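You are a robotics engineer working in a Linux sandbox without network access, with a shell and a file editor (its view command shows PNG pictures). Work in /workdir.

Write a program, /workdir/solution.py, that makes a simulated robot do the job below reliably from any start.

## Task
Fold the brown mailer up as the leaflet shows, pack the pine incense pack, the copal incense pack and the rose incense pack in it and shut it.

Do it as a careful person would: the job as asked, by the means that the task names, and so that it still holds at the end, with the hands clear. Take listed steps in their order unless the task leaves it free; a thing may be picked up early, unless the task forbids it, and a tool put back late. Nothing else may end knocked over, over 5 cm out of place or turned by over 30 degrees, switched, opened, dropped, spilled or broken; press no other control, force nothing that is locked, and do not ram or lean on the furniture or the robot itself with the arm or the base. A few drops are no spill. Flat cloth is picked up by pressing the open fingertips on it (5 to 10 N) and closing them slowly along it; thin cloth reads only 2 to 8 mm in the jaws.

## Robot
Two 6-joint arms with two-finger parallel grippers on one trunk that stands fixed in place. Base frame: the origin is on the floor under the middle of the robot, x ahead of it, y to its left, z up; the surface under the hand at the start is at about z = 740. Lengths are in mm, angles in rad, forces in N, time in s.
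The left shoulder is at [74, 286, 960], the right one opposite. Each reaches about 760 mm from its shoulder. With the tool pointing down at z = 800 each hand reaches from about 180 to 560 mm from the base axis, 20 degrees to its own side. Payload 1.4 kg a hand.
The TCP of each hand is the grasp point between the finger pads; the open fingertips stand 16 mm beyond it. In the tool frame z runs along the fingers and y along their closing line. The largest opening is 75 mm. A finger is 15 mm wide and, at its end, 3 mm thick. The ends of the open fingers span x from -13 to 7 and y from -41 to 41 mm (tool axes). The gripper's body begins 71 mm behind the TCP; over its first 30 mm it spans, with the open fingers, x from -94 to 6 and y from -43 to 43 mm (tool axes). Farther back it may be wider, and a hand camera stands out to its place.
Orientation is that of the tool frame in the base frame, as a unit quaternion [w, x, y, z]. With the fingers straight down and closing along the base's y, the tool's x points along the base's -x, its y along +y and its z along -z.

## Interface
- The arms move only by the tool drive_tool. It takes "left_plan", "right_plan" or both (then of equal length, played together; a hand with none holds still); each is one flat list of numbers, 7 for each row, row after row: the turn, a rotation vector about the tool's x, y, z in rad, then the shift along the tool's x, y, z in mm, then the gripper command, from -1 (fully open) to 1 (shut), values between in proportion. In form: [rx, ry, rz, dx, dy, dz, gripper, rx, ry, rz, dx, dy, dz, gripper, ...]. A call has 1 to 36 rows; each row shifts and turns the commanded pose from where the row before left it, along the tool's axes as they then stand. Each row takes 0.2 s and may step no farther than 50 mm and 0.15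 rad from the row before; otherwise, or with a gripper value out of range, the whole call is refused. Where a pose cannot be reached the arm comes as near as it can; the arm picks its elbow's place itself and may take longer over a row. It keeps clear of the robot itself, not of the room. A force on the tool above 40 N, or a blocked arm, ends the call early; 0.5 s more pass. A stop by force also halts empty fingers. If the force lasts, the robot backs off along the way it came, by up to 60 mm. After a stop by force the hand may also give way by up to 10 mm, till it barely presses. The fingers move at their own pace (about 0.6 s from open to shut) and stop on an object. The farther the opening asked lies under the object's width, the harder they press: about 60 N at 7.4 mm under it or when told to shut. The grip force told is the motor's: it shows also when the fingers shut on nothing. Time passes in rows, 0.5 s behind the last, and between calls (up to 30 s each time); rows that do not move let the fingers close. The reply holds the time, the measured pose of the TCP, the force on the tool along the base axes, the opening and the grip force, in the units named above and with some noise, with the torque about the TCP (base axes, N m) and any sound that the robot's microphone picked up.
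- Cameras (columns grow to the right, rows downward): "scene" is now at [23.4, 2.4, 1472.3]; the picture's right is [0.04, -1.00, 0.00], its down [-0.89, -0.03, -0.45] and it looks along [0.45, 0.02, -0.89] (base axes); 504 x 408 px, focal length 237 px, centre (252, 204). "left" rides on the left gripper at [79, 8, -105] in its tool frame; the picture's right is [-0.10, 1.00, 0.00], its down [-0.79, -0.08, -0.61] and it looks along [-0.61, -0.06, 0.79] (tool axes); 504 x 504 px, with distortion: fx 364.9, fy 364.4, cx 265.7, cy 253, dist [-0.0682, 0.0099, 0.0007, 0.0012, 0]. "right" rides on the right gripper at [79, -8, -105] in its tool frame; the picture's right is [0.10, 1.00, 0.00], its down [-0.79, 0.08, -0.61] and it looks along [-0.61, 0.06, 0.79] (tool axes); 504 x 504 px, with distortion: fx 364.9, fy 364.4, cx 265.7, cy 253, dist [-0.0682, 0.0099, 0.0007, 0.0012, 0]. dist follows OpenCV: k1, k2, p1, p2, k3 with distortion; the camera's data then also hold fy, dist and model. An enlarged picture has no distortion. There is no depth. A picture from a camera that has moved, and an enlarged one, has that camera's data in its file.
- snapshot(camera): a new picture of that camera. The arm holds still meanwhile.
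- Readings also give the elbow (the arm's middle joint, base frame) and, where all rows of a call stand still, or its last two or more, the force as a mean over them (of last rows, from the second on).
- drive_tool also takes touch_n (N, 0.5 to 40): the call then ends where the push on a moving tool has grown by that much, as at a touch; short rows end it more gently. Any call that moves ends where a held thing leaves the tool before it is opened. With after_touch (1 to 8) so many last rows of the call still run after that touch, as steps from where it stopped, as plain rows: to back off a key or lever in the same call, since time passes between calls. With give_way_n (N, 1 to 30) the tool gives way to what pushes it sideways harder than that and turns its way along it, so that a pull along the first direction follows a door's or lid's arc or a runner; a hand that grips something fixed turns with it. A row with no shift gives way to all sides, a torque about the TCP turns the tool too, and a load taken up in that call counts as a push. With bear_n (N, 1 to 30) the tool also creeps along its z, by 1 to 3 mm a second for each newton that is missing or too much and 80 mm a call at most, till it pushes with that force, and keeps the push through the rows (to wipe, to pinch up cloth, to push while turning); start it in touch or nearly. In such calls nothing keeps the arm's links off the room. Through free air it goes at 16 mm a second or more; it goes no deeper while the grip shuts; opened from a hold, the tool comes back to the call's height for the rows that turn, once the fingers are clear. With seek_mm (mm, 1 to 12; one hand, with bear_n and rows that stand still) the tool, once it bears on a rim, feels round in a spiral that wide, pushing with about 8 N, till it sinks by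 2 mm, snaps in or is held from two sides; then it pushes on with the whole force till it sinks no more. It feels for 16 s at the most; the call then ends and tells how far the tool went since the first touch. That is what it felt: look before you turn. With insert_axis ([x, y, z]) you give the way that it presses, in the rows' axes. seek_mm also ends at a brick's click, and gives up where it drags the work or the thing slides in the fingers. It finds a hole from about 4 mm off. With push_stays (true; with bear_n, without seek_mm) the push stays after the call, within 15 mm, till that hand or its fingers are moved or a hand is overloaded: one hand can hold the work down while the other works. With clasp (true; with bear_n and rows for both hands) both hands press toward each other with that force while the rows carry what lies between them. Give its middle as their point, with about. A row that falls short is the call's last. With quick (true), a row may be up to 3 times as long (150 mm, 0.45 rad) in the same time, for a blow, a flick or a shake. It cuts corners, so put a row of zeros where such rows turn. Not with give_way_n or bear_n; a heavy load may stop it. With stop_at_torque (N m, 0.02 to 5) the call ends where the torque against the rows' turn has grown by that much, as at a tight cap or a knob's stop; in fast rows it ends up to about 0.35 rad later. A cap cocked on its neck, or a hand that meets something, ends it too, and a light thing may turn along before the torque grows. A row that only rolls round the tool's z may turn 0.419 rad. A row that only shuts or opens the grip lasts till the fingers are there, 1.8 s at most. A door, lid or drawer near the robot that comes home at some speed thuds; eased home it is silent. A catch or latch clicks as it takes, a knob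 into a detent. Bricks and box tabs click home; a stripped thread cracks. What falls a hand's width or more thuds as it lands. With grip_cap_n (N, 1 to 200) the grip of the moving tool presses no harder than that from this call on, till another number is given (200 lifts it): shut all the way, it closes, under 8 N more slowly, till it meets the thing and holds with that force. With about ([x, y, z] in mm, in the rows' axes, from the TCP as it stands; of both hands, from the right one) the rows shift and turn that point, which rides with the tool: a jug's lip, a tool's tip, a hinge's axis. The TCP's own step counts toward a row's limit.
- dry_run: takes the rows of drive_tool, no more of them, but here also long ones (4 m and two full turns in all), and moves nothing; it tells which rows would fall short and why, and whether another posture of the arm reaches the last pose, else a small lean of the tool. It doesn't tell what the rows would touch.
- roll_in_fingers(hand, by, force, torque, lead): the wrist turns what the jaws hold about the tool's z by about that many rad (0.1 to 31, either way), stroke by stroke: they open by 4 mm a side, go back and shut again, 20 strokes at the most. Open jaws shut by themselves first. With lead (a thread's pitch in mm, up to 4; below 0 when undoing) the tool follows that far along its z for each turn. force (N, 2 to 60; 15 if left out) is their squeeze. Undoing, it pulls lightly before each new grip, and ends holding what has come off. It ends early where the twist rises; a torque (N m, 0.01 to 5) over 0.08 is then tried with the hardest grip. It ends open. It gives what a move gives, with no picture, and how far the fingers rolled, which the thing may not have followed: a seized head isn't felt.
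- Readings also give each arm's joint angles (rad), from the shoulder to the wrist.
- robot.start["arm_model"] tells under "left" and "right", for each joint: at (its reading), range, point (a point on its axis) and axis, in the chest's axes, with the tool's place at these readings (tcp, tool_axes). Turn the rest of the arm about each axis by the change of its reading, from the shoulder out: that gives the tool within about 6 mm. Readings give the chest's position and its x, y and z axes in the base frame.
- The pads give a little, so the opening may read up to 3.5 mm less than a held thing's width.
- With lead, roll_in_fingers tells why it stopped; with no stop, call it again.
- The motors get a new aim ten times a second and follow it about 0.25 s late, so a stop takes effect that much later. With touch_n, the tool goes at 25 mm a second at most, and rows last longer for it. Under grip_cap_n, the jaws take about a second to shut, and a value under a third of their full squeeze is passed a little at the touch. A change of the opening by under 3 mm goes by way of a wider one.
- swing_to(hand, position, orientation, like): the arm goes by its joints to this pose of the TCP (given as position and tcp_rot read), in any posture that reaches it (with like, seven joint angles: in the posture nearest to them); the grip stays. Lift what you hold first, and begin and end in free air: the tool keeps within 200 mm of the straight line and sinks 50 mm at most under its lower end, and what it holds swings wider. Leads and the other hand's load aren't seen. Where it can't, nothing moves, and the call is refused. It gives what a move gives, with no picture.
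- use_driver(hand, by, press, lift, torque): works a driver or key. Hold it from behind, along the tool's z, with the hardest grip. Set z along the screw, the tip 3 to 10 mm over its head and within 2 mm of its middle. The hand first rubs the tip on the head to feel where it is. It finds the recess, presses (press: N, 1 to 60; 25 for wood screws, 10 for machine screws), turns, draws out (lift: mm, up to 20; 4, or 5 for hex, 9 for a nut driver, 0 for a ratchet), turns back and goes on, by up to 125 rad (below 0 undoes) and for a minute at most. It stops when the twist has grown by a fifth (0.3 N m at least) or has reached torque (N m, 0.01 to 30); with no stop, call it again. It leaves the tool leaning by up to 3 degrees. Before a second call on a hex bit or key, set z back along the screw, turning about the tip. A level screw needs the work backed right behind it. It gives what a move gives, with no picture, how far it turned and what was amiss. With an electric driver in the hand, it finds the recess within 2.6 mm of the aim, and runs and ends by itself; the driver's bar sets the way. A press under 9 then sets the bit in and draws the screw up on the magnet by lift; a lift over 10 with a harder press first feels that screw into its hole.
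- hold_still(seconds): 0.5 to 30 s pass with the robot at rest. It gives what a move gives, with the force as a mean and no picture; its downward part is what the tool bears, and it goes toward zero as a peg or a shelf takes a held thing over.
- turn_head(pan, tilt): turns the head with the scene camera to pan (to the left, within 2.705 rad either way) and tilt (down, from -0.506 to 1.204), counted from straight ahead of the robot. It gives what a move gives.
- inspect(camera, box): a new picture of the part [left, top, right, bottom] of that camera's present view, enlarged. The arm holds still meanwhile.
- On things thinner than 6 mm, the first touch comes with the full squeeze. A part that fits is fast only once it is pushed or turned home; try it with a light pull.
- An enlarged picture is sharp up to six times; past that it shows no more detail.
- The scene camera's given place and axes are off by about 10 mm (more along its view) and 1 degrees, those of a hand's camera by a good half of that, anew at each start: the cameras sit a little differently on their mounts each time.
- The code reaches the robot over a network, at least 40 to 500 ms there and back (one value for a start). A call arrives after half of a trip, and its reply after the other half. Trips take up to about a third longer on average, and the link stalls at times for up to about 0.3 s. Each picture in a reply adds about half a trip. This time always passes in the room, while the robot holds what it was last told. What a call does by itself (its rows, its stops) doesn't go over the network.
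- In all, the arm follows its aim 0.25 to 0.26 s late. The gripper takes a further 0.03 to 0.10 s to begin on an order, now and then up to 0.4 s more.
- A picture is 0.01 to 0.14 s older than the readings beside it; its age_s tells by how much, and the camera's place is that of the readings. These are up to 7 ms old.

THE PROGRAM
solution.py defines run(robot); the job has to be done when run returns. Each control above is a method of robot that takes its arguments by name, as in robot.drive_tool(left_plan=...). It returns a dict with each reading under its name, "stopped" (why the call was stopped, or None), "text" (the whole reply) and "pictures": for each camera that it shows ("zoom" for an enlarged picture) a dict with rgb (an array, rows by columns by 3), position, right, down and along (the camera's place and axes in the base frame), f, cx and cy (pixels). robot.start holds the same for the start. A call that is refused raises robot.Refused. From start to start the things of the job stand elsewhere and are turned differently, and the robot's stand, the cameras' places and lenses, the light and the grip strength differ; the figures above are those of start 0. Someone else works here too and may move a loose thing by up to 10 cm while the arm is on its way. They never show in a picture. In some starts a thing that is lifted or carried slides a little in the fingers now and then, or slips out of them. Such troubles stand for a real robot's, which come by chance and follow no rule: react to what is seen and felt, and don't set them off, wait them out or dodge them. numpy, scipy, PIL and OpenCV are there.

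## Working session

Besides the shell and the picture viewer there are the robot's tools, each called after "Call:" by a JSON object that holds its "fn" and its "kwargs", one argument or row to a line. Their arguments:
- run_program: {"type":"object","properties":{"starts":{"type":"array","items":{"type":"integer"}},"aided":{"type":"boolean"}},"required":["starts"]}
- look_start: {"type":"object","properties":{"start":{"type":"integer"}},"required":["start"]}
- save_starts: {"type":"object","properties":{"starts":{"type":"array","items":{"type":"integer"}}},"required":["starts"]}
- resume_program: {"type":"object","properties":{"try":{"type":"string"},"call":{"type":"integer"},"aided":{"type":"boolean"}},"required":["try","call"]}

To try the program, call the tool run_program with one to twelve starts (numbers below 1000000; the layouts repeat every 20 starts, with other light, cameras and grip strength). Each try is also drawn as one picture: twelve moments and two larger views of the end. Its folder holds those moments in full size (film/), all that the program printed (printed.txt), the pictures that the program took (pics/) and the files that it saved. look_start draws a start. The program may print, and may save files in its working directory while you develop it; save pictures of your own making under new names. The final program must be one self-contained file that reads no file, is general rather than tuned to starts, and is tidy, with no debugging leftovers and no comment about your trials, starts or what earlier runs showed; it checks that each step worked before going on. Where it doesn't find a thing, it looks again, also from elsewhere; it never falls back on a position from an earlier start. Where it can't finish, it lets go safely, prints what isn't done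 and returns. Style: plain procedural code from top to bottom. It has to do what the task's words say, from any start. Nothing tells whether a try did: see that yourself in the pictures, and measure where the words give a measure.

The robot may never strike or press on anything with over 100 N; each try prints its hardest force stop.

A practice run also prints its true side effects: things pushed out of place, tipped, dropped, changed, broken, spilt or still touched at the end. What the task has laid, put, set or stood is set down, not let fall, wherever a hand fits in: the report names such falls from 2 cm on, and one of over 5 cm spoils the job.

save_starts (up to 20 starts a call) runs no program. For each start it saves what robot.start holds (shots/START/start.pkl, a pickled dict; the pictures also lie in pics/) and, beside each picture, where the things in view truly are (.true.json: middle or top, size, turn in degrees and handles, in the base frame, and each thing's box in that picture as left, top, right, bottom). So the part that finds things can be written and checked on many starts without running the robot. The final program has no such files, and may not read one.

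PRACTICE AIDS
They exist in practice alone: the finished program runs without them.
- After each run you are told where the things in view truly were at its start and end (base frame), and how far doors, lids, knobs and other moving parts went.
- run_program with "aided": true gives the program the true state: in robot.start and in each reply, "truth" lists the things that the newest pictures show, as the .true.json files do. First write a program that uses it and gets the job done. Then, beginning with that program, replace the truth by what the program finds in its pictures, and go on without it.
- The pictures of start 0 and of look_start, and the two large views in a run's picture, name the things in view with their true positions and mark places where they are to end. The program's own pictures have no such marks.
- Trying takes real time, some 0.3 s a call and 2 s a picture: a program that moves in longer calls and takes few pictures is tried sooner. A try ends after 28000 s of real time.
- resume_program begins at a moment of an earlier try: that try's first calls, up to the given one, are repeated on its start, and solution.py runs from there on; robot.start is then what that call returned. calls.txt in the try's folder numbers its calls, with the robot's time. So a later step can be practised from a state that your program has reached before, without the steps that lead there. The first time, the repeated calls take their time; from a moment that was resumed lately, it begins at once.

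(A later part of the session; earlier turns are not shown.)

```bash
cd /workdir && cat src/c_arm.py src/dev.py
```

```text
# ---------------------------------------------------------------- where the arms truly are
# An arm's calibration: joint offsets [0:6], sag of joints 2 to 5 [6:10], turn [10:13] and shift [13:16]
# of its foot, turn [16:19] and shift [19:22] of its camera on the mount.

CALIBRATION_SPREAD = np.r_[[0.05] * 6, 0.003, 0.004, 0.015, 0.015, 0.01, 0.01, 0.03, 20, 20, 5, [0.012] * 3, [6] * 3]
FINGER_CORNER = vec(6.0, 1.5, 15.5)


def camera_mount(hand):
    s = SIDE[hand]
    along = unit((-0.609, -0.0595 * s, 0.791))
    right = unit(np.cross((0, 0, -1), along) * (1, 1, 0))
    return vec(79, 8 * s, -105), np.c_[right, np.cross(along, right), along]


def joint_errors(hand, cal, q):
    return cal[:6] + np.r_[0, cal[6:10] * weight_torques(hand, q)[1:5], 0]


def true_pose(hand, cal, p, R):
    """The TCP's true pose for a pose as the motors read it."""
    q = joints_for(hand, p, R)
    p, R = tool_at(hand, q + joint_errors(hand, cal, q))
    foot = rot(cal[10:13])
    return foot @ (p - shoulder(hand)) + shoulder(hand) + cal[13:16], foot @ R


def motor_pose(hand, cal, p, R):
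    """The pose to command so that the TCP truly is at p, R."""
    foot = rot(cal[10:13])
    q = joints_for(hand, foot.T @ (p - shoulder(hand) - cal[13:16]) + shoulder(hand), foot.T @ R)
    return tool_at(hand, q - joint_errors(hand, cal, q - joint_errors(hand, cal, q)))


def true_mount(hand, cal):
    place, axes = camera_mount(hand)
    return place + cal[19:22], rot(cal[16:19]) @ axes


def true_view(hand, cal, view):
    """A hand camera's view with the camera where it truly is."""
    place, axes = camera_mount(hand)
    R = view["R"] @ axes.T
    R = rot(rotvec(R))
    p, R = true_pose(hand, cal, view["p"] - R @ place, R)
    place, axes = true_mount(hand, cal)
    return dict(view, p=p + R @ place, R=R @ axes)


def fingertip_pixels(views):
    """The two open fingertips, from pictures that show them before changing backgrounds."""
    bright = np.percentile([v["rgb"][..., 0] for v in views], 85, axis=0).astype(np.float32)
    fine = cv2.resize(bright, None, fx=4, fy=4, interpolation=cv2.INTER_CUBIC)
    level = (np.percentile(bright[120:260, 150:380], 70) + np.median(bright[330:400, 110:140])) / 2
    _, labels = cv2.connectedComponents((fine < level).astype(np.uint8))
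    dark = (fine < level) & (labels == np.bincount(labels[1800:][labels[1800:] > 0]).argmax())
    tips = []
    for left, right in ((90, 265), (275, 470)):
        rows, columns = np.nonzero(dark[:, 4 * left:4 * right])
        top = rows.min()
        tips.append(((columns[(rows >= top + 6) & (rows <= top + 12)].mean() + 0.5) / 4 + left - 0.5, top / 4 - 0.5))
    return np.array(tips)


def sighting(view, box, edges, x):
    """A camera pose measured on the blank, with the weights that its accuracy deserves."""
    seen = shifted(view, x)
    steps = np.diag([1e-4] * 3 + [0.03] * 3)
    base = edge_misses(seen, box, edges)
    slope = np.array([(edge_misses(shifted(seen, s), box, edges) - base) / s.max() for s in steps]).T
    spread = np.linalg.inv(slope.T @ slope / 0.6 ** 2) + np.diag([0.002] * 3 + [0.6] * 3) ** 2
    return seen["p"], seen["R"], np.linalg.cholesky(np.linalg.inv(spread)).T


def fit_arm(hand, cal, sightings, tips=None):
    """Calibration that explains the sightings [(view as read, place, axes, weights)] and the fingertips."""
    corners = np.array([FINGER_CORNER * (1, s, 1) + (0, 37.5 * s, 0) for s in (-1, 1)])

    def misses(cal):
        out = [cal / CALIBRATION_SPREAD]
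        for view, p, R, weights in sightings:
            model = true_view(hand, cal, view)
            out.append(weights @ np.r_[rotvec(model["R"] @ R.T), model["p"] - p])
        if tips is not None:
            p, R = true_mount(hand, cal)
            out.append((project(dict(sightings[0][0], p=p, R=R), corners) - tips).ravel() / 0.4)
        return np.concatenate(out)

    fit = least_squares(misses, cal, x_scale=CALIBRATION_SPREAD, loss="soft_l1", f_scale=2.5, max_nfev=15)
    return fit.x, fit.fun[22:]


# ---------------------------------------------------------------- moving
# A goal for a hand is (fingertip point, tool axes, opening, force that the tips exert), truly, in the room.

ROW_TIME = 0.2
JOINT_STIFFNESS = vec(80, 80, 80, 13, 13, 13)
NO_FORCE = np.zeros(3)


class Failed(Exception):
    """A step that could not be done."""


class Stopped(Failed):
    """A move that the robot has cut short."""


def new_rig(robot):
    rig = {"robot": robot, "read": robot.start, "head": view_of(robot.start["pictures"]["scene"]),
           "scene": np.zeros(6), "cal": {h: np.zeros(22) for h in SIDE}, "goal": {}, "aim": {}, "trim": {},
           "folds": dict(FLAT), "clicks": 0}
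    for hand in SIDE:
        restart_from_here(rig, hand, 75.0)
    return rig


def read_pose(rig, hand):
    w, x, y, z = rig["read"][hand + "_tcp_rot"]
    return np.array(rig["read"][hand + "_position"], float), Rotation.from_quat((x, y, z, w)).as_matrix()


def tip_pose(rig, hand):
    """Where the fingertips are now."""
    p, R = true_pose(hand, rig["cal"][hand], *read_pose(rig, hand))
    return p + R @ TIP, R


def restart_from_here(rig, hand, gap):
    rig["aim"][hand], rig["trim"][hand] = read_pose(rig, hand), np.zeros(3)
    rig["goal"][hand] = (*tip_pose(rig, hand), gap, NO_FORCE)


def command_for(rig, hand, goal):
    """The pose to command for a goal: the soft joints are led ahead by what the force bends them."""
    tip, R, _, force = goal
    p, R = motor_pose(hand, rig["cal"][hand], tip - R @ TIP, R)
    if not force.any():
        return p, R
    q = joints_for(hand, p, R)
    torque = [np.cross(p + R @ TIP - t - L @ point, force) @ L @ axis / 1000
              for (L, t), point, axis in zip(links_at(hand, q), JOINT_POINT, JOINT_AXIS)]
    return tool_at(hand, q + torque / JOINT_STIFFNESS)


def between(a, b, share):
    return (a[0] + (b[0] - a[0]) * share, a[1] @ rot(rotvec(a[1].T @ b[1]) * share),
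            a[2] + (b[2] - a[2]) * share, a[3] + (b[3] - a[3]) * share)


def rows_needed(a, b, speed):
    way = np.linalg.norm(b[0] - a[0]) + 3 * np.linalg.norm(b[3] - a[3])
    return max(1, int(np.ceil(max(way / min(speed * ROW_TIME, 42),
                                  np.linalg.norm(rotvec(a[1].T @ b[1])) / min(speed / 700, 0.135),
                                  abs(b[2] - a[2]) / min(speed * ROW_TIME * 2, 25)) - 1e-6)))


def within_reach(hand, p, R):
    """A pose that the joints allow: the fingertips stay where they are asked, the hand leans if it must."""
    q, low, high = joints_for(hand, p, R), np.maximum(JOINT_LOW, (-9, -9, 0.3, -9, -9, -9)) + 0.02, JOINT_HIGH - 0.02
    if ((q >= low) & (q <= high)).all():
        return p, R

    def misses(q):
        at, axes = tool_at(hand, q)
        return np.r_[at + axes @ TIP - p - R @ TIP, 25 * rotvec(axes @ R.T)]

    return tool_at(hand, least_squares(misses, np.clip(q, low + 1e-3, high - 1e-3), bounds=(low, high), max_nfev=20).x)


def aim_for(rig, hand, goal):
    p, R = command_for(rig, hand, goal)
    return *within_reach(hand, p + rig["trim"][hand], R), goal[2], NO_FORCE


def reachable(hand, goal, margin=0.1):
    return reach_margin(hand, goal[0] - goal[1] @ TIP, goal[1]) > margin and room_margin(*goal[:2]) > 16


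def plan_for(rig, hand, steps):
    rows = []
    for goal, (p, R, gap, _) in steps:
        p0, R0 = rig["aim"][hand]
        rows += [*rotvec(R0.T @ R), *R0.T @ (p - p0), np.clip(1 - gap / 37.5, -1, 1)]
        rig["aim"][hand], rig["goal"][hand] = (p, R), goal
    return [float(x) for x in rows]


def steps_for(rig, speed, paths):
    """Each hand's path cut into rows: the goal and the pose to command for it."""
    steps = {hand: [(rig["goal"][hand], (*rig["aim"][hand], rig["goal"][hand][2], NO_FORCE))] for hand in paths}
    for k in range(max(len(path) for path in paths.values())):
        legs = {hand: (steps[hand][-1][0], path[min(k, len(path) - 1)]) for hand, path in paths.items()}
        count = max(rows_needed(a, b, speed) for a, b in legs.values())
        for i in range(count):
            goals = {hand: between(a, b, (i + 1) / count) for hand, (a, b) in legs.items()}
            aims = {hand: (steps[hand][-1][1], aim_for(rig, hand, goal)) for hand, goal in goals.items()}
            parts = int(max(max(np.linalg.norm(b[0] - a[0]) / 49, np.linalg.norm(rotvec(a[1].T @ b[1])) / 0.148)
                            for a, b in aims.values())) + 1
            for hand, (a, b) in aims.items():
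                steps[hand] += [(goals[hand], between(a, b, (j + 1) / parts)) for j in range(parts)]
    return {hand: rows[1:] for hand, rows in steps.items()}


def drive(rig, speed=120.0, pause=0, cap=None, again=True, **paths):
    """Lead one or both hands through lists of goals, in step, at no more than speed (mm/s).

    After one stop by force, which a brisk touch can cause, the rest of the way is tried more slowly."""
    steps = {hand: rows + rows[-1:] * pause for hand, rows in steps_for(rig, speed, paths).items()}
    count = min(len(rows) for rows in steps.values())
    for first in range(0, count, 36):
        plans = {hand + "_plan": plan_for(rig, hand, rows[first:first + 36]) for hand, rows in steps.items()}
        rig["read"] = rig["robot"].drive_tool(**plans, **({"grip_cap_n": cap} if cap else {}))
        rig["clicks"] += "heard: click" in rig["read"]["text"]
        stop = rig["read"]["stopped"] or "".join(re.findall("out of reach.*", rig["read"]["text"]))
        if stop:
            row = re.search(r"row (\d+)", stop)
            done = min(first + int(row.group(1)) if row else count, count) - 1
            rest = {hand: [rig["goal"][hand]] for hand in SIDE}
            for hand, rows in steps.items():
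                rig["goal"][hand], rig["aim"][hand] = rows[done][0], rows[done][1][:2]
                rest[hand] = [goal for goal, _ in rows[done:]]
            if rig["read"]["stopped"]:
                for hand in paths if "left the tool" in stop else SIDE:
                    trim = rig["trim"][hand]
                    restart_from_here(rig, hand, rig["goal"][hand][2])
                    rig["trim"][hand] = trim
            if "left the tool" in stop:
                return drive(rig, speed, again=again, **{hand: rest[hand] for hand in paths})
            if again and "passed its limit" in stop:
                return drive(rig, speed / 2, pause, cap, False, **rest)
            raise Stopped(stop)


def grip(rig, hand, gap, cap=200):
    """Move the fingers alone, pressing no harder than cap (N); gives the opening."""
    tip, R, _, force = rig["goal"][hand]
    rig["goal"][hand] = tip, R, gap, force
    drive(rig, cap=cap, pause=1, **{hand: [rig["goal"][hand]]})
    return rig["read"][hand + "_opening"]


def travel(rig, speed=220.0, pause=0, **goals):
    """A long way through free air: the tips go straight, the wrists turn as their joints allow."""
    paths = {}
    for hand, goal in goals.items():
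        a, b = (joints_for(hand, g[0] - g[1] @ TIP, g[1]) for g in (rig["goal"][hand], goal))
        steps = [between(rig["goal"][hand], goal, share) + (share,) for share in (1 / 3, 2 / 3)]
        paths[hand] = [(p, tool_at(hand, a + (b - a) * share)[1], gap, NO_FORCE) for p, _, gap, _, share in steps] + [goal]
        rig["trim"][hand] = np.zeros(3)
    drive(rig, speed, pause, **paths)


def settle(rig, *hands):
    """In free air: take up most of what the soft joints leave between goal and reading."""
    for hand in hands:
        rig["trim"][hand] = rig["trim"][hand] + 0.6 * np.clip(rig["goal"][hand][0] - tip_pose(rig, hand)[0], -12, 12)
    drive(rig, **{hand: [rig["goal"][hand]] for hand in hands})


def look(rig, hand):
    return true_view(hand, rig["cal"][hand], view_of(rig["robot"].snapshot(camera=hand)["pictures"][hand]))


def look_down(rig, centre, half_width):
    """An enlarged view from the head of the place around a point."""
    whole = shifted(rig["head"], rig["scene"])
    x, y = project(whole, np.asarray(centre, float))
    w = half_width * whole["f"][0] / ((centre - whole["p"]) @ whole["R"][:, 2])
    w = min(w, 250)
    x, y = np.clip(x, w, 504 - w), np.clip(y, 0.81 * w, 408 - 0.81 * w)
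    reply = rig["robot"].inspect(camera="scene", box=[int(x - w), int(y - 0.81 * w), int(x + w), int(y + 0.81 * w)])
    return shifted(view_of(reply["pictures"]["zoom"]), rig["scene"])


def park_pose(hand, wider=0):
    return vec(290 - wider, (430 + wider) * SIDE[hand], 960), rz(-30 * SIDE[hand]) @ DOWN, 75.0, NO_FORCE


import pickle, os
from PIL import Image
np.set_printoptions(precision=1, suppress=True, linewidth=200)
import builtins
def DEBUG(*a, **k):
    with open("debug.txt", "a") as f: builtins.print(*a, **k, file=f)
START = {}
def key_of(robot): return "%.1f_%.1f_%.1f" % tuple(robot.start["pictures"]["scene"]["position"])
def cached(robot):
    rig = new_rig(robot); import glob
    old, _ = pickle.load(open("/workdir/state/cal_" + key_of(robot) + ".pkl", "rb"))
    for k in ("cal", "scene", "box"): rig[k] = old[k]
    centre_on_arms(rig); RIG[0] = rig
    return rig
def resumed(robot, start, box, **folds):
    rig = new_rig(type("S", (), {"start": pickle.load(open("/workdir/shots/%d/start.pkl" % start, "rb"))}))
    key = key_of(rig["robot"]); rig["robot"] = robot; rig["read"] = robot.hold_still(seconds=0.5)
    old, _ = pickle.load(open("/workdir/state/cal_" + key + ".pkl", "rb"))
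    for k in ("cal", "scene", "box"): rig[k] = old[k]
    centre_on_arms(rig); RIG[0] = rig; rig["box"] = vec(*box); rig["folds"].update({k.replace("_", " "): v for k, v in folds.items()})
    for h in SIDE: restart_from_here(rig, h, rig["read"][h + "_opening"])
    return rig
LONG = {"front wall": "front", "back wall": "back", "lid": "lid", "tuck flap": "tuck"}
for _s in ("left", "right"):
    for _n, _k in (("front ear", "front ear"), ("back ear", "back ear"), ("outer wall", "outer"), ("wall top", "top"), ("inner wall", "inner"), ("lid wing", "wing")):
        LONG[_s + " " + _n] = _s + " " + _k
def take(rig, T):
    for n, t in T.items():
        if "now" in t and n[13:] in LONG: rig["folds"][LONG[n[13:]]] = t["now"]
def live(rig):
    T = {t["name"]: t for t in rig["read"].get("truth", [])}; m = T.get("brown mailer")
    return " ".join("%s=%.1f" % (SHORT[n[13:]], t["now"]) for n, t in sorted(T.items()) if "now" in t and n[13:] in SHORT and abs(t["now"]) > 0.6) + (" | %.0f %.0f %.0f yaw %.0f tilt %.0f" % (*m["centre"], m["yaw"], m["tilt"]) if m else "")
def PEEK(rig, hand): DEBUG("      live", live(rig))
def learn(rig): take(rig, {t["name"]: t for t in rig["read"].get("truth", [])})
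def focus(rig, at, half=120): truth(rig, "focus", at=at, half=half)
def sync(rig, tag=""):
    take(rig, truth(rig, "%s %.0fs" % (tag, rig["read"]["time"]), half=200))
    import json, glob; TRUE.append((tag, rig["box"].copy(), dict(rig["folds"]), rig["scene"].copy())); pickle.dump(TRUE, open("true.pkl", "wb"))
TRUE = []
def save(rig, name, **extra):
    pickle.dump(({k: v for k, v in rig.items() if k != "robot"}, extra), open(name + ".pkl", "wb"))
def load(robot, path):
    rig, extra = pickle.load(open("/workdir/runs/" + path + ".pkl", "rb"))
    rig["robot"] = robot; RIG[0] = rig; rig.setdefault("clicks", 0)
    if "goal" not in rig: rig["goal"] = {h: park_pose(h) for h in SIDE}
    if "box" in extra: rig["box"] = extra["box"]
    return rig, extra
SHORT = {"front wall": "F", "back wall": "B", "lid": "LID", "tuck flap": "TUCK"}
for _s in ("left", "right"):
    for _n, _k in (("front ear", "fe"), ("back ear", "be"), ("outer wall", "o"), ("wall top", "t"), ("inner wall", "i"), ("lid wing", "w")):
        SHORT[_s + " " + _n] = _s[0].upper() + _k
def truth(rig, tag="", cams=("scene",), at=None, half=260):
    T = {}
    for c in cams:
        if c == "scene":
            whole = shifted(rig["head"], rig["scene"])
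            centre = in_room(rig["box"], (30, 0, 40) if at is None else at)
            x, y = project(whole, centre)
            w = half * whole["f"][0] / ((centre - whole["p"]) @ whole["R"][:, 2])
            r = rig["robot"].inspect(camera="scene", box=[int(x - w), int(y - 0.81 * w), int(x + w), int(y + 0.81 * w)])
        else:
            r = rig["robot"].snapshot(camera=c)
        for t in r.get("truth", []): T[t["name"]] = t
    o = " ".join("%s=%.1f" % (SHORT[n[13:]], t["now"]) for n, t in sorted(T.items()) if "now" in t and n[13:] in SHORT and abs(t["now"]) > 0.6)
    m = T.get("brown mailer")
    print(tag, "|", o, "|", "%.0f %.0f %.0f yaw %.0f tilt %.0f" % (*m["centre"], m["yaw"], m["tilt"]) if m else "")
    return T
def state(rig, h, tag=""):
    p, R = tip_pose(rig, h)
    DEBUG(tag, h, "aim", in_box(rig["box"], rig["goal"][h][0]), "at", in_box(rig["box"], p), "F", rig["read"][h + "_force"], "gap", rig["read"][h + "_opening"], rig["read"]["stopped"] or "", rig["read"].get("sound", ""))
def bp(rig, p, R, gap=0.0, F=(0, 0, 0)):
    return in_room(rig["box"], p), rz(rig["box"][2]) @ R, gap, rz(rig["box"][2]) @ F
LOG = []
_drive = drive
STRICT = [True]
def drive(rig, *a, **k):
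    try: _drive(rig, *a, **k)
    finally:
        known = ("time", "left_", "right_", "chest", "head", "left joints", "right joints", "stops so far")
        for line in rig["read"]["text"].split("\n"):
            if not line.startswith(known): DEBUG("   !! %.0fs" % rig["read"]["time"], line[:170])
def ALARM(rig):
    state(rig, "left"); state(rig, "right"); ALARMS.append(1)
    if len(ALARMS) > 1: raise Failed("too many stops")
ALARMS = []
STAGES = []
def STAGE(rig, what):
    STAGES.append((what, rig["read"]["time"])); DEBUG("== %s %.0fs call %d" % (what, rig["read"]["time"], rig["robot"].calls)); save(rig, "s%03d" % rig["robot"].calls)
def CHECK(rig):
    T = {t["name"]: t for t in rig["robot"].last_truth}; m = T.get("brown mailer")
    DEBUG("   true", live({"read": {"truth": rig["robot"].last_truth}}), "| mine", rig["box"])
    if m and m["tilt"] > 50: raise Failed("toppled")

def swing(rig, h, g): return travel(rig, **{h: g})
def fg(rig, p, R, gap, side, F=(0, 0, 0)):
    return bp(rig, vec(*p) - R @ (0, side * gap / 2, 0), R, gap, F)

def fstate(rig, h, side, tag=""):
    p, R = tip_pose(rig, h); g = rig["goal"][h]
    print(tag, h[0], "aim", in_box(rig["box"], g[0] + g[1] @ (0, side * g[2] / 2, 0)), "at", in_box(rig["box"], p + R @ (0, side * g[2] / 2, 0)), "F", rig["read"][h + "_force"], "gap", rig["read"][h + "_opening"], rig["read"]["stopped"] or "", end=" ")


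class Spy:
    def __init__(s, robot): s.r = robot; s.log = []; s.calls = 0; s.last_truth = []
    def __getattr__(s, n): return getattr(s.r, n)
    def inspect(s, **k):
        s.calls += 1; r = s.r.inspect(**k); s.last_truth = r.get("truth", []); return r
    def snapshot(s, **k):
        s.calls += 1; return s.r.snapshot(**k)
    def drive_tool(s, **k):
        s.calls += 1
        r = s.r.drive_tool(**k); rig = RIG[0]
        s.log.append((k, {n: v for n, v in r.items() if n not in ("pictures", "truth")}, dict(rig["aim"]), dict(rig["goal"]), rig.get("box"), live({"read": r}))); return r
RIG = [None]
def run(robot):
    robot = Spy(robot)
    try: main(robot)
    except Exception as e:
        import traceback; m = ("EXC", repr(e), STAGES[-1:], [f.name + ":%d" % f.lineno for f in traceback.extract_tb(e.__traceback__)][2:7]); print(*m); DEBUG(*m)
    pickle.dump(robot.log, open("log.pkl", "wb"))

def which(robot):
    import glob
    for f in glob.glob("/workdir/shots/*/start.pkl"):
        if np.allclose(pickle.load(open(f, "rb"))["pictures"]["scene"]["position"], robot.start["pictures"]["scene"]["position"]): return int(f.split("/")[-2])

KEPT = []
def KEEP(rig, view, unsure):
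    KEPT.append((rig["read"]["time"], {k: view[k] for k in ("p", "R", "f", "c", "dist", "rgb", "hidden")}, rig["box"].copy(), dict(rig["folds"]), unsure, rig["robot"].last_truth)); pickle.dump(KEPT, open("kept.pkl", "wb"))
```

```bash
cd /workdir && cut -c1-230 runs/071_start7/debug.txt | head -80; echo ------; cut -c1-230 runs/071_start12/debug.txt | head -120
```

```text
== room 0s call 0
   packs [ 522.9 -315.7    0. ] 0.81 [395.3 333.4  10. ] 0.75 [ 605.1 -215.5   25.3] 0.68
   locate [-0.1 -0.1  0. ] {'back': 0, 'lid': 1} missed 0.001
   plan 20.0 [array([260., 392.,  30.])]
   pack [395.3 333.4  10. ] -4 [ 1.9 -2.  -0.2] 0.79
   packs [ 522.9 -316.     0. ] 0.81 [259.7 391.9  29.7] 0.80 [ 605.3 -215.9   25.3] 0.69
   locate [-0. -0. -0.] {'back': 0, 'lid': 2} missed 0.001
== sliding the blank into reach 24s call 18
   table [array([122.9, 135.1,   1.6]), array([ -53.4, -160.8,    1.7])] [ -55. -162.    0.]
   slide [359.5   1.5  -3.3] [329.  20.  49.] {'left': [9, 24, 24], 'right': [24, 24, 18]} [array([ 46.8, -14. ,   1.2]), array([ 8.2, -0.7,  1.1])]  | 359 22 742 yaw -46 tilt 0
   slide [359.5   1.5  -3.3] [329.  20.  49.] {'left': [9, 24, 24], 'right': [24, 24, 18]} [array([ 37.5, -10.7,   1.3]), array([7.1, 1.4, 1.3])]  | 355 23 742 yaw -45 tilt 0
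   slide [359.5   1.5  -3.3] [329.  20.  49.] {'left': [9, 24, 24], 'right': [24, 24, 18]} [array([-7.8,  5.9,  3.5]), array([5.1, 2.4, 1. ])]  | 348 22 742 yaw -43 tilt 0
   locate [13.7 -0.2 -2.3] {'back': -1, 'lid': 2} missed 0.000
   true  | 348 22 742 yaw -43 tilt 0 | mine [342.7  19.8  46.7]
== sliding the blank into reach 47s call 29
   table [array([123.3, 133. ,   2.9]), array([  53.5, -162.9,    2.6])] [  55. -162.    0.]
   slide [342.7  19.8  46.7] [329.  20.  49.] {'left': [24, 24, 24], 'right': [3, 3, 3]} [array([19.8, -1.4,  2.6]), array([1.5, 0.5, 3. ])]  | 341 28 741 yaw -43 tilt 0
   slide [342.7  19.8  46.7] [329.  20.  49.] {'left': [24, 24, 24], 'right': [3, 3, 3]} [array([16. , -2.2,  2.9]), array([1.8, 1. , 3.2])]  | 341 28 742 yaw -43 tilt 0
   slide [342.7  19.8  46.7] [329.  20.  49.] {'left': [24, 24, 24], 'right': [3, 3, 3]} [array([-5.8, -0.2,  3.6]), array([-4.6,  4.7,  2.7])]  | 333 25 742 yaw -40 tilt 0
   locate [-0.8  2.4  0.2] {'back': -1, 'lid': 2} missed 0.001
   true  | 333 25 742 yaw -40 tilt 0 | mine [328.2  22.4  49.2]
== raising the back wall 68s call 41
   pinch gaps [58.2, 5.1]  | 330 21 742 yaw -41 tilt 0
   locate [-15.2 -23.7  -1.9] {'front': 1, 'back': -1, 'lid': 2} missed 0.000
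   true  | 318 1 742 yaw -42 tilt 0 | mine [313.   -1.3  47.3]
== raising the back wall 95s call 52
   pinch gaps [64.6, 64.6, 64.6] F=41.0 | 317 0 741 yaw -42 tilt 0
      live B=-0.7 F=9.4 | 317 -1 750 yaw -42 tilt 10
      live B=106.5 F=12.0 LID=-5.4 TUCK=0.7 | 317 -1 741 yaw -42 tilt 0
      live B=106.9 F=12.0 LID=-6.1 | 317 -1 741 yaw -42 tilt 0
   locate [-1.6 -1.2  0.1] {'front': 12, 'back': 52, 'lid': 0} missed 0.001
   true  | 317 0 741 yaw -42 tilt 0 | mine [311.4  -2.5  47.4]
== raising the front wall 163s call 84
   push front short -12.9 miss [-12.5   0.4  -5.4] [-4.3, -4.9, -0.9] [5.3 5.8 0. ]
      live B=51.3 F=98.1 | 317 0 741 yaw -42 tilt 0
   !! 190s right hand out of reach, approached as far as the arm can: row 9 (row 9: the arm would meet the other arm; short by 9.0 mm and 0.0 rad)
STOPPED raise_front out of reach, approached as far as the arm can: row 9 (row 9: the arm would meet the other arm; short by 9.0 mm and 0.0 rad)
 left aim [4. 6. 6.] at [1.6 6.2 2.9] F [5.4, 3.4, 23.5] gap 0.0  
 right aim [-44.1 -74.   49.5] at [-18.4 -78.6  65. ] F [-2.9, -4.0, 0.5] gap 0.0  
   locate [ 0.3 53.5 15.6] {'front': 93, 'back': 55, 'lid': 2} missed 0.106
   locate [13.  60.1 14.6] {'front': 80, 'back': 62, 'lid': -1} missed 0.071
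EXC Failed("the mailer isn't seen in the shape that it should have") [('raising the front wall', 162.7)] ['do_job:1864', 'fold_tray:1801', 'repeat:1730', 'review:1719', 'locate:881']
------
== room 0s call 0
   packs [ 454.9 -367.3    0.2] 0.88 [349.4 269.3   4.7] 0.82 [ 466.6 -281.4   20.3] 0.69
   locate [-0.2 -0.1  0.1] {'back': 0, 'lid': 1} missed 0.001
   plan -40.0 [array([232., 296.,  30.]), array([ 544., -364.,   15.]), array([ 512., -304.,   30.])]
   pack [349.4 269.3   4.7] -16 [ 0.4 -1.2 -0.6] 0.81
   pack [ 454.9 -367.3    0.2] 8 [ 0.8  4.5 -0.2] 0.81
   pack [ 466.6 -281.4   20.3] 0 [ 0.5  3.1 -0.5] 0.72
   packs [ 544.8 -369.3   15. ] 0.82 [246.4 305.8  30.2] 0.71 [ 512.1 -306.2   31.1] 0.48
   locate [-0.1  0.  -0. ] {'back': 0, 'lid': 0} missed 0.001
== sliding the blank into reach 60s call 42
   table [array([122.8, 133.6,   1.9]), array([ 123.7, -133.7,    1.8])] [ 123. -134.    0.]
   slide [238.  -97.7   4.9] [283.5 -68.9  27. ] {'left': [24, 24, 24], 'right': [24, 21, 15]} [array([ 16.1, -26.5,   1.3]), array([8.3, 5.9, 1.3])]  | 300 -88 742 yaw -61 tilt 0
   slide [238.  -97.7   4.9] [283.5 -68.9  27. ] {'left': [24, 24, 24], 'right': [24, 21, 15]} [array([ 12.4, -14.3,   1.6]), array([7.4, 5.3, 1.5])]  | 300 -87 741 yaw -60 tilt 0
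   slide [238.  -97.7   4.9] [283.5 -68.9  27. ] {'left': [24, 24, 24], 'right': [24, 21, 15]} [array([ 4.3, -0.6,  2.2]), array([5.2, 5. , 1.6])]  | 298 -87 742 yaw -61 tilt 0
   locate [ 13.5 -16.2   2.2] {'back': 0, 'lid': 1} missed 0.000
   true  | 297 -87 742 yaw -61 tilt 0 | mine [297.  -85.1  29.1]
== sliding the blank into reach 82s call 53
   table [array([123.7, 131.8,   2.2]), array([ -54. , -161.3,    2.9])] [ -55. -162.    0.]
   slide [297.  -85.1  29.1] [329. -40.  49.] {'left': [24, 24, 24], 'right': [24, 24, 21]} [array([ 24.7, -28.5,   1.5]), array([-4.2, -5.4,  4. ])]  | 330 -63 742 yaw -45 tilt 0
   slide [297.  -85.1  29.1] [329. -40.  49.] {'left': [24, 24, 24], 'right': [24, 24, 21]} [array([ 18.8, -17.7,   2.1]), array([ 0.5, -2.2,  4.5])]  | 332 -61 742 yaw -44 tilt 0
   slide [297.  -85.1  29.1] [329. -40.  49.] {'left': [24, 24, 24], 'right': [24, 24, 21]} [array([-20.4,  20.5,   5. ]), array([ 1.9, -0.5,  4.5])]  | 333 -60 742 yaw -44 tilt 0
   locate [  3.9 -18.4  -2.5] {'back': 0, 'lid': 1} missed 0.000
   true  | 333 -60 742 yaw -44 tilt 0 | mine [332.9 -58.4  46.5]
== raising the back wall 104s call 64
   pinch gaps [67.7, 67.4, 67.2] F=41.4 | 331 -63 741 yaw -45 tilt 0
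      live F=9.5 | 330 -63 750 yaw -45 tilt 10
      live B=105.2 F=12.5 LID=-4.3 TUCK=0.7 | 331 -62 741 yaw -45 tilt 0
      live B=105.4 F=12.5 LID=-4.6 | 331 -62 741 yaw -45 tilt 0
   locate [-1.9 -0.9 -0.9] {'front': 13, 'back': 52, 'lid': -1} missed 0.001
   true  | 331 -61 741 yaw -45 tilt 0 | mine [331.  -59.3  45.7]
== raising the front wall 173s call 96
   push front short -6.6 miss [-6.5 -1.1 -2.5] [-8.4, -5.1, -0.1] [5.6 5.7 0. ]
      live B=50.7 F=93.8 | 331 -61 741 yaw -45 tilt 0
   !! 202s left hand out of reach, approached as far as the arm can: row 9 (row 9: the arm would meet the other arm; short by 4.0 mm and 0.017 rad)
STOPPED raise_front out of reach, approached as far as the arm can: row 9 (row 9: the arm would meet the other arm; short by 4.0 mm and 0.017 rad)
 left aim [4. 6. 6.] at [ 2.  10.4  2.2] F [4.8, 2.6, 22.8] gap 0.0  
 right aim [-44.1 -74.   49.5] at [  2.4 -86.3  71. ] F [0.2, 0.4, 0.1] gap 0.0  
   locate [-1.6 -0.5 -0.1] {'front': 57, 'back': 51, 'lid': -1} missed 0.001
   true  | 330 -62 741 yaw -45 tilt 0 | mine [329.4 -59.8  45.6]
== turning the blank straight 210s call 117
   box [333.1 -57.2  45.4] 2.9 B=48.0 F=88.1 | 333 -59 741 yaw -45 tilt 0
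   box [376.2 -39.4   0.3] 2.6 B=47.7 F=88.6 | 377 -42 741 yaw -90 tilt 0
   locate [ 7.5 -0.8  1.2] {'front': 56, 'back': 50, 'lid': -2} missed 0.000
   true  | 384 -43 741 yaw -89 tilt 0 | mine [383.7 -40.2   1.5]
== raising the right side 241s call 129
   pinch gaps [68.6, 67.2, 65.0] B=47.5 F=56.7 Ri=49.5 | 384 -44 742 yaw -89 tilt 0
   locate [ 0.1 -1.3  0. ] {'back': 50, 'lid': -2} missed 0.000
   true Ri=16.5 Rt=-1.7 | 384 -44 741 yaw -89 tilt 0 | mine [383.7 -41.5   1.6]
== raising the left side 268s call 141
   pinch gaps [68.9, 64.6, 64.3] B=47.5 F=56.5 Li=50.3 Ri=16.6 Rt=-1.5 | 384 -41 742 yaw -89 tilt 0
   locate [-0.4  3.4 -0. ] {'back': 50, 'lid': -3} missed 0.000
   true Li=16.0 Ri=16.7 Rt=-1.5 | 384 -41 741 yaw -89 tilt 0 | mine [383.4 -38.1   1.5]
== folding the left side 295s call 153
   push left back ear short -4.0 miss [ 0.3  4.1 -0.6] [-4.4, 4.0, -0.1] [ 1.3 -5.6 -1. ]
      live B=46.6 F=56.5 Lbe=107.0 Li=16.0 Lt=-1.6 | 384 -41 741 yaw -89 tilt 0
   push left front ear short -7.3 miss [ 2.1  7.3 -4. ] [3.1, 0.8, -0.5] [-1.1 -5.7 -0.9]
      live B=45.2 F=53.4 Lbe=53.4 Lfe=114.7 Li=16.0 Lt=-1.6 | 384 -41 741 yaw -89 tilt 0
   locate [0.2 0.4 0. ] {'left back ear': 57, 'left front ear': 68, 'front': 52, 'back': 47, 'lid': -3} missed 0.014
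   true B=45.2 F=52.5 Lbe=53.4 Lfe=57.2 Rt=-1.4 | 384 -41 741 yaw -89 tilt 0 | mine [383.6 -37.7   1.5]
   roll miss [-1.2  2.  -8.5] B=44.6 F=49.2 Lbe=89.6 Lfe=89.5 Li=144.9 Lo=90.1 Lt=23.7 | 384 -41 741 yaw -89 tilt 0
   press 20 [-27.8 110.8   7.9] [-3.9, 1.6, 21.0] B=44.6 F=49.1 Lbe=89.0 Lfe=89.0 Li=102.5 Lo=89.4 Lt=77.9 | 384 -41 741 yaw -89 tilt 0
   !! 352s heard: click
   press 26 [-27.4 110.4   5.4] [-3.9, 1.6, 27.8] B=44.6 F=49.1 Lbe=89.2 Lfe=89.2 Li=90.9 Lo=89.6 Lt=89.5 | 384 -41 741 yaw -89 tilt 0
   locate [ 0.1 -0.2  0.1] {'front': 48, 'back': 48, 'lid': -4} missed 0.000
   true Ri=16.7 Rt=-1.4 | 384 -41 742 yaw -89 tilt 0 | mine [383.7 -37.9   1.6]
== folding the right side 360s call 186
   push right back ear short -8.7 miss [ 4.4 -8.8  3.7] [-0.5, -2.5, -0.3] [ 1.   5.7 -1. ]
      live B=44.5 F=49.1 Lbe=87.9 Lfe=87.9 Li=91.5 Lo=88.0 Lt=87.9 Rbe=117.1 Rt=-1.4 | 384 -41 741 yaw -89 tilt 0
   push right front ear short -4.4 miss [ 5.1 -4.1 -0.4] [-1.6, -1.9, -0.8] [-1.3  5.6 -1. ]
      live B=44.5 F=49.1 Lbe=87.9 Lfe=87.9 Li=91.5 Lo=88.0 Lt=87.9 Rbe=58.6 Rfe=114.0 Rt=-1.4 | 384 -41 741 yaw -89 tilt 0
   locate [ 0.8 -0.5 -0.2] {'right back ear': 61, 'right front ear': 60, 'front': 48, 'back': 47, 'lid': -4} missed 0.015
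   true B=44.5 F=49.1 Lbe=87.9 Lfe=87.9 Li=91.5 Lo=88.0 Lt=87.9 Rbe=58.6 Rfe=57.3 | 384 -41 741 yaw -89 tilt 0 | mine [384.5 -38.4   1.4]
   roll miss [ 1.1 -1.4 -4.5] B=44.5 F=49.0 Lfe=87.9 Li=91.7 Lo=88.1 Lt=87.7 Rbe=89.6 Rfe=89.5 Ri=141.2 Ro=90.1 Rt=29.3 | 384 -41 741 yaw -89 tilt 0
   !! 417s heard: click
   !! 417s heard: click
   !! 417s heard: click
   press 20 [ -26.8 -113.5    6.3] [-0.8, -0.6, 19.8] B=44.7 F=48.9 Lbe=87.9 Li=91.7 Lo=88.0 Lt=87.7 Rbe=88.3 Rfe=88.3 Ri=88.6 Ro=88.5 Rt=91.9 | 382 -43 741 yaw -89 tilt 0
   press 26 [ -26.5 -114.     5.8] [-0.8, -0.1, 23.4] B=44.7 F=48.9 Lbe=87.9 Li=91.7 Lo=88.0 Lt=87.7 Rbe=88.3 Rfe=88.4 Ri=88.5 Ro=88.5 Rt=92.0 | 382 -43 741 yaw -89 tilt 0
   locate [-1.9 -2.   0.3] {'front': 48, 'back': 50, 'lid': -6} missed 0.000
   true Rfe=87.9 Ri=89.2 Ro=88.1 Rt=90.3 | 382 -43 741 yaw -89 tilt 0 | mine [382.6 -40.4   1.6]
== square 426s call 220
   square 5 tilt 0.4 [-55.1  20.8   0.2] 3.4 B=45.1 F=85.8 Lbe=89.1 Lfe=89.4 Li=98.3 Lo=89.6 Lt=81.1 Rfe=89.4 Ri=98.0 Ro=89.6 Rt=81.3 | 377 -44 741 yaw -89 tilt 0
   box [378.7 -40.6   1.3] 3.1 B=45.1 F=85.9 Lbe=89.1 Lfe=89.4 Li=98.3 Lo=89.6 Lt=81.1 Rfe=89.4 Ri=98.0 Ro=89.6 Rt=81.3 | 377 -44 741 yaw -89 tilt 0
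   box [384.6   6.5 109.6] 3.4 B=45.1 F=86.5 Lbe=89.1 Lfe=89.4 Li=98.3 Lo=89.6 Lt=81.0 Rfe=89.4 Ri=98.1 Ro=89.6 Rt=81.2 | 382 3 741 yaw 19 tilt 0
EXC Stopped("the front wall isn't in the jaws") [('square', 426.4)] ['do_job:1866', 'square_tray:1817', 'take_front:1268']
```

```bash
cd /workdir && cat lg.py; python3 lg.py 071_start12 172 240 | cut -c1-260
```

```text
import pickle,sys,numpy as np,runpy,glob
G=runpy.run_path('solution.py')
np.set_printoptions(precision=0,suppress=True,linewidth=200)
run=sys.argv[1]; a,b=float(sys.argv[2]),float(sys.argv[3])
rig=pickle.load(open(sorted(p for p in glob.glob('runs/%s/*.pkl'%run) if p.split('/')[-1] not in ('log.pkl','kept.pkl','true.pkl'))[0] if len(sys.argv)<5 else sys.argv[4],'rb'))[0]
for i,row in enumerate(pickle.load(open('runs/%s/log.pkl'%run,'rb'))):
    k,r,aim,goal=row[:4]; box=row[4] if len(row)>4 else rig['box']
    if not a<=r['time']<=b: continue
    o='%.1f'%r['time']; S=G['rz'](-box[2])
    for h in ('left','right'):
        if h+'_plan' in k:
            p,R=G['tip_pose']({'cal':rig['cal'],'read':r},h); g=goal[h]
            o+=' | %s n%d %s miss %s rot %s F %s gap %.0f'%(h[0],len(k[h+'_plan'])//7,G['in_box'](box,g[0]),S@(p-g[0]),S@np.degrees(G['rotvec'](R@g[1].T)),S@np.array(r[h+'_force']),r[h+'_opening'])
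    print(o.replace('. ',' ').replace('.]',']').replace('  ',' '),row[5] if len(row)>5 else '')
172.6 | l n15 [266 256 200] miss [-3 0 -2] rot [-0 1 -0] F [-3 1 -1] gap 0 | r n15 [-227 -212 160] miss [ 0 2 -1] rot [-0 -1 1] F [ 0 2 -1] gap 0  | 331 -61 741 yaw -45 tilt 0
176.2 | l n3 [264 259 200] miss [-1 -0 -0] rot [-0 0 -0] F [-5 3 -2] gap 0 | r n3 [-223 -216 160] miss [ 0 1 -1] rot [-0 -1 1] F [-1 2 -0] gap 0  | 331 -61 741 yaw -45 tilt 0
178.7 | l n9 [ 4  6 190] miss [-3 5 2] rot [-0 0 0] F [-1 8 -2] gap 0 B=50.7 F=12.5 | 331 -61 741 yaw -45 tilt 0
181.2 | l n8 [ 4 6 14] miss [-2 -3 5] rot [-0 0 0] F [-1 -3 -0] gap 0 B=50.7 F=12.5 | 331 -61 741 yaw -45 tilt 0
182.1 | l n1 [ 4 6 14] miss [-1 0 1] rot [-0 0 0] F [ 0 -1 1] gap 0 B=50.7 F=12.5 | 331 -61 741 yaw -45 tilt 0
184.0 | l n6 [4 6 6] miss [ 2 4 -4] rot [ 0 -1 -0] F [ 0 -1 22] gap 0 B=50.7 F=12.5 | 331 -61 741 yaw -45 tilt 0
185.9 | r n6 [-129 -74 100] miss [ 0 3 -2] rot [ 0 0 -0] F [ 2 -3 -0] gap 0 B=50.7 F=12.5 | 331 -61 741 yaw -45 tilt 0
187.3 | r n3 [-129 -74  18] miss [ 4 -1 3] rot [-0 -0 -0] F [-0 -0 2] gap 0 B=50.7 F=12.5 | 331 -61 741 yaw -45 tilt 0
188.2 | r n1 [-129 -74  18] miss [0 1 0] rot [ 0 -0 -0] F [0 1 1] gap 0 B=50.7 F=12.5 | 331 -61 741 yaw -45 tilt 0
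189.1 | r n1 [-129 -74  4] miss [-1 1 0] rot [-0 -0 -0] F [0 1 1] gap 0 B=50.7 F=12.5 | 331 -61 741 yaw -45 tilt 0
192.1 | l n11 [4 6 6] miss [-1 4 -4] rot [ 0 0 -0] F [ 4 -0 23] gap 0 | r n11 [-52 -74 60] miss [6 1 2] rot [-0 -2 0] F [-10  2 -0] gap 0 B=50.7 F=93.8 | 331 -61 741 yaw -45 tilt 0
193.7 | l n4 [4 6 6] miss [ 1 4 -4] rot [0 0 0] F [ 2 -0 22] gap 0 | r n4 [-103 -74  30] miss [0 1 0] rot [-0 -0 -0] F [0 1 2] gap 0 B=50.7 F=45.4 | 331 -61 741 yaw -45 tilt 0
195.0 | r n3 [-113 -74 100] miss [-2 4 -7] rot [ 0 0 -0] F [ 0 1 -3] gap 0 B=50.7 F=45.4 | 331 -61 741 yaw -45 tilt 0
196.4 | r n3 [-111 -74 100] miss [-1 0 -3] rot [-0 0 -0] F [-1 1 -1] gap 0 B=50.7 F=45.4 | 331 -61 741 yaw -45 tilt 0
197.7 | r n3 [-111 -74  41] miss [-0 -1 0] rot [-0 -0 -0] F [ 0 -1 2] gap 0 B=50.7 F=45.4 | 331 -61 741 yaw -45 tilt 0
198.6 | r n1 [-111 -74  41] miss [-0 -1 0] rot [-0 -0 -0] F [0 0 1] gap 0 B=50.7 F=45.4 | 331 -61 741 yaw -45 tilt 0
199.5 | r n1 [-111 -74  27] miss [-0 -1 0] rot [-0 0 -0] F [0 0 1] gap 0 B=50.7 F=45.4 | 331 -61 741 yaw -45 tilt 0
202.2 | l n10 [4 6 6] miss [-2 4 -4] rot [ 1 1 -0] F [ 5 -2 23] gap 0 | r n10 [-35 -74 48] miss [ 37 -12 23] rot [ -2 -10  0] F [0 0 0] gap 0 B=50.6 F=63.0 | 331 -61 741 yaw -45 tilt 0
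205.1 | l n11 [ 20 18 110] miss [-0 4 -6] rot [ 1 0 -0] F [-0 1 -1] gap 18 B=49.8 F=56.6 | 330 -62 741 yaw -45 tilt 0
207.8 | r n10 [-17 -84 128] miss [-3 2 -3] rot [ 0 0 -0] F [ 1 0 -0] gap 18 B=49.8 F=56.6 | 330 -62 741 yaw -45 tilt 0
210.5 | l n9 [264 259 200] miss [ 5 -1 4] rot [-0 -1 0] F [ 1 -0 -0] gap 18 | r n9 [-223 -216 160] miss [ 4 -1 1] rot [-1 -0 -0] F [-1 1 -1] gap 18  | 330 -62 741 yaw -45 tilt 0
217.3 | r n18 [-71 -35 100] miss [ 2 -0 4] rot [ 0 -0 -0] F [ 0 -0 1] gap 75 B=49.8 F=56.6 | 330 -62 741 yaw -45 tilt 0
218.2 | r n1 [-71 -35 100] miss [ 2 -0 1] rot [ 0 -0 -0] F [-0 -1 0] gap 75 B=49.8 F=56.6 | 330 -62 741 yaw -45 tilt 0
219.7 | r n4 [-71 -35 12] miss [ 4 -1 3] rot [ 0 -1 0] F [ 1 -1 1] gap 75 B=49.8 F=56.6 | 330 -62 741 yaw -45 tilt 0
221.0 | r n3 [-47 -35 12] miss [ 2 -1 2] rot [-0 -1 0] F [-3 1 3] gap 10 B=48.3 F=79.5 | 335 -57 741 yaw -45 tilt 0
226.9 | r n2 [-47 -35 12] miss [ 4 -1 3] rot [-0 -1 0] F [-0 -1 1] gap 3 B=48.0 F=87.6 | 333 -59 742 yaw -45 tilt 0
228.5 | r n4 [-48 -35  5] miss [ 4 -1 7] rot [ 0 -1 -0] F [-4 1 21] gap 3 B=48.0 F=88.1 | 333 -59 741 yaw -45 tilt 0
232.5 | r n16 [-16 -9 12] miss [ 1 -1 3] rot [-1 -1 0] F [-3 0 1] gap 3 B=47.7 F=87.8 | 376 -42 742 yaw -90 tilt 1
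233.5 | r n1 [-16 -9 12] miss [ 1 -0 2] rot [-1 -1 0] F [-2 0 1] gap 3 B=47.7 F=88.4 | 377 -42 742 yaw -90 tilt 0
235.0 | r n4 [-48 -35  5] miss [0 0 7] rot [-0 -1 0] F [-4 -3 17] gap 3 B=47.7 F=88.6 | 377 -42 741 yaw -90 tilt 0
237.7 | r n10 [-71 -35 110] miss [-0 -1 -6] rot [-0 -0 -0] F [ 0 0 -2] gap 75 B=47.6 F=56.8 | 384 -43 741 yaw -89 tilt 0
```

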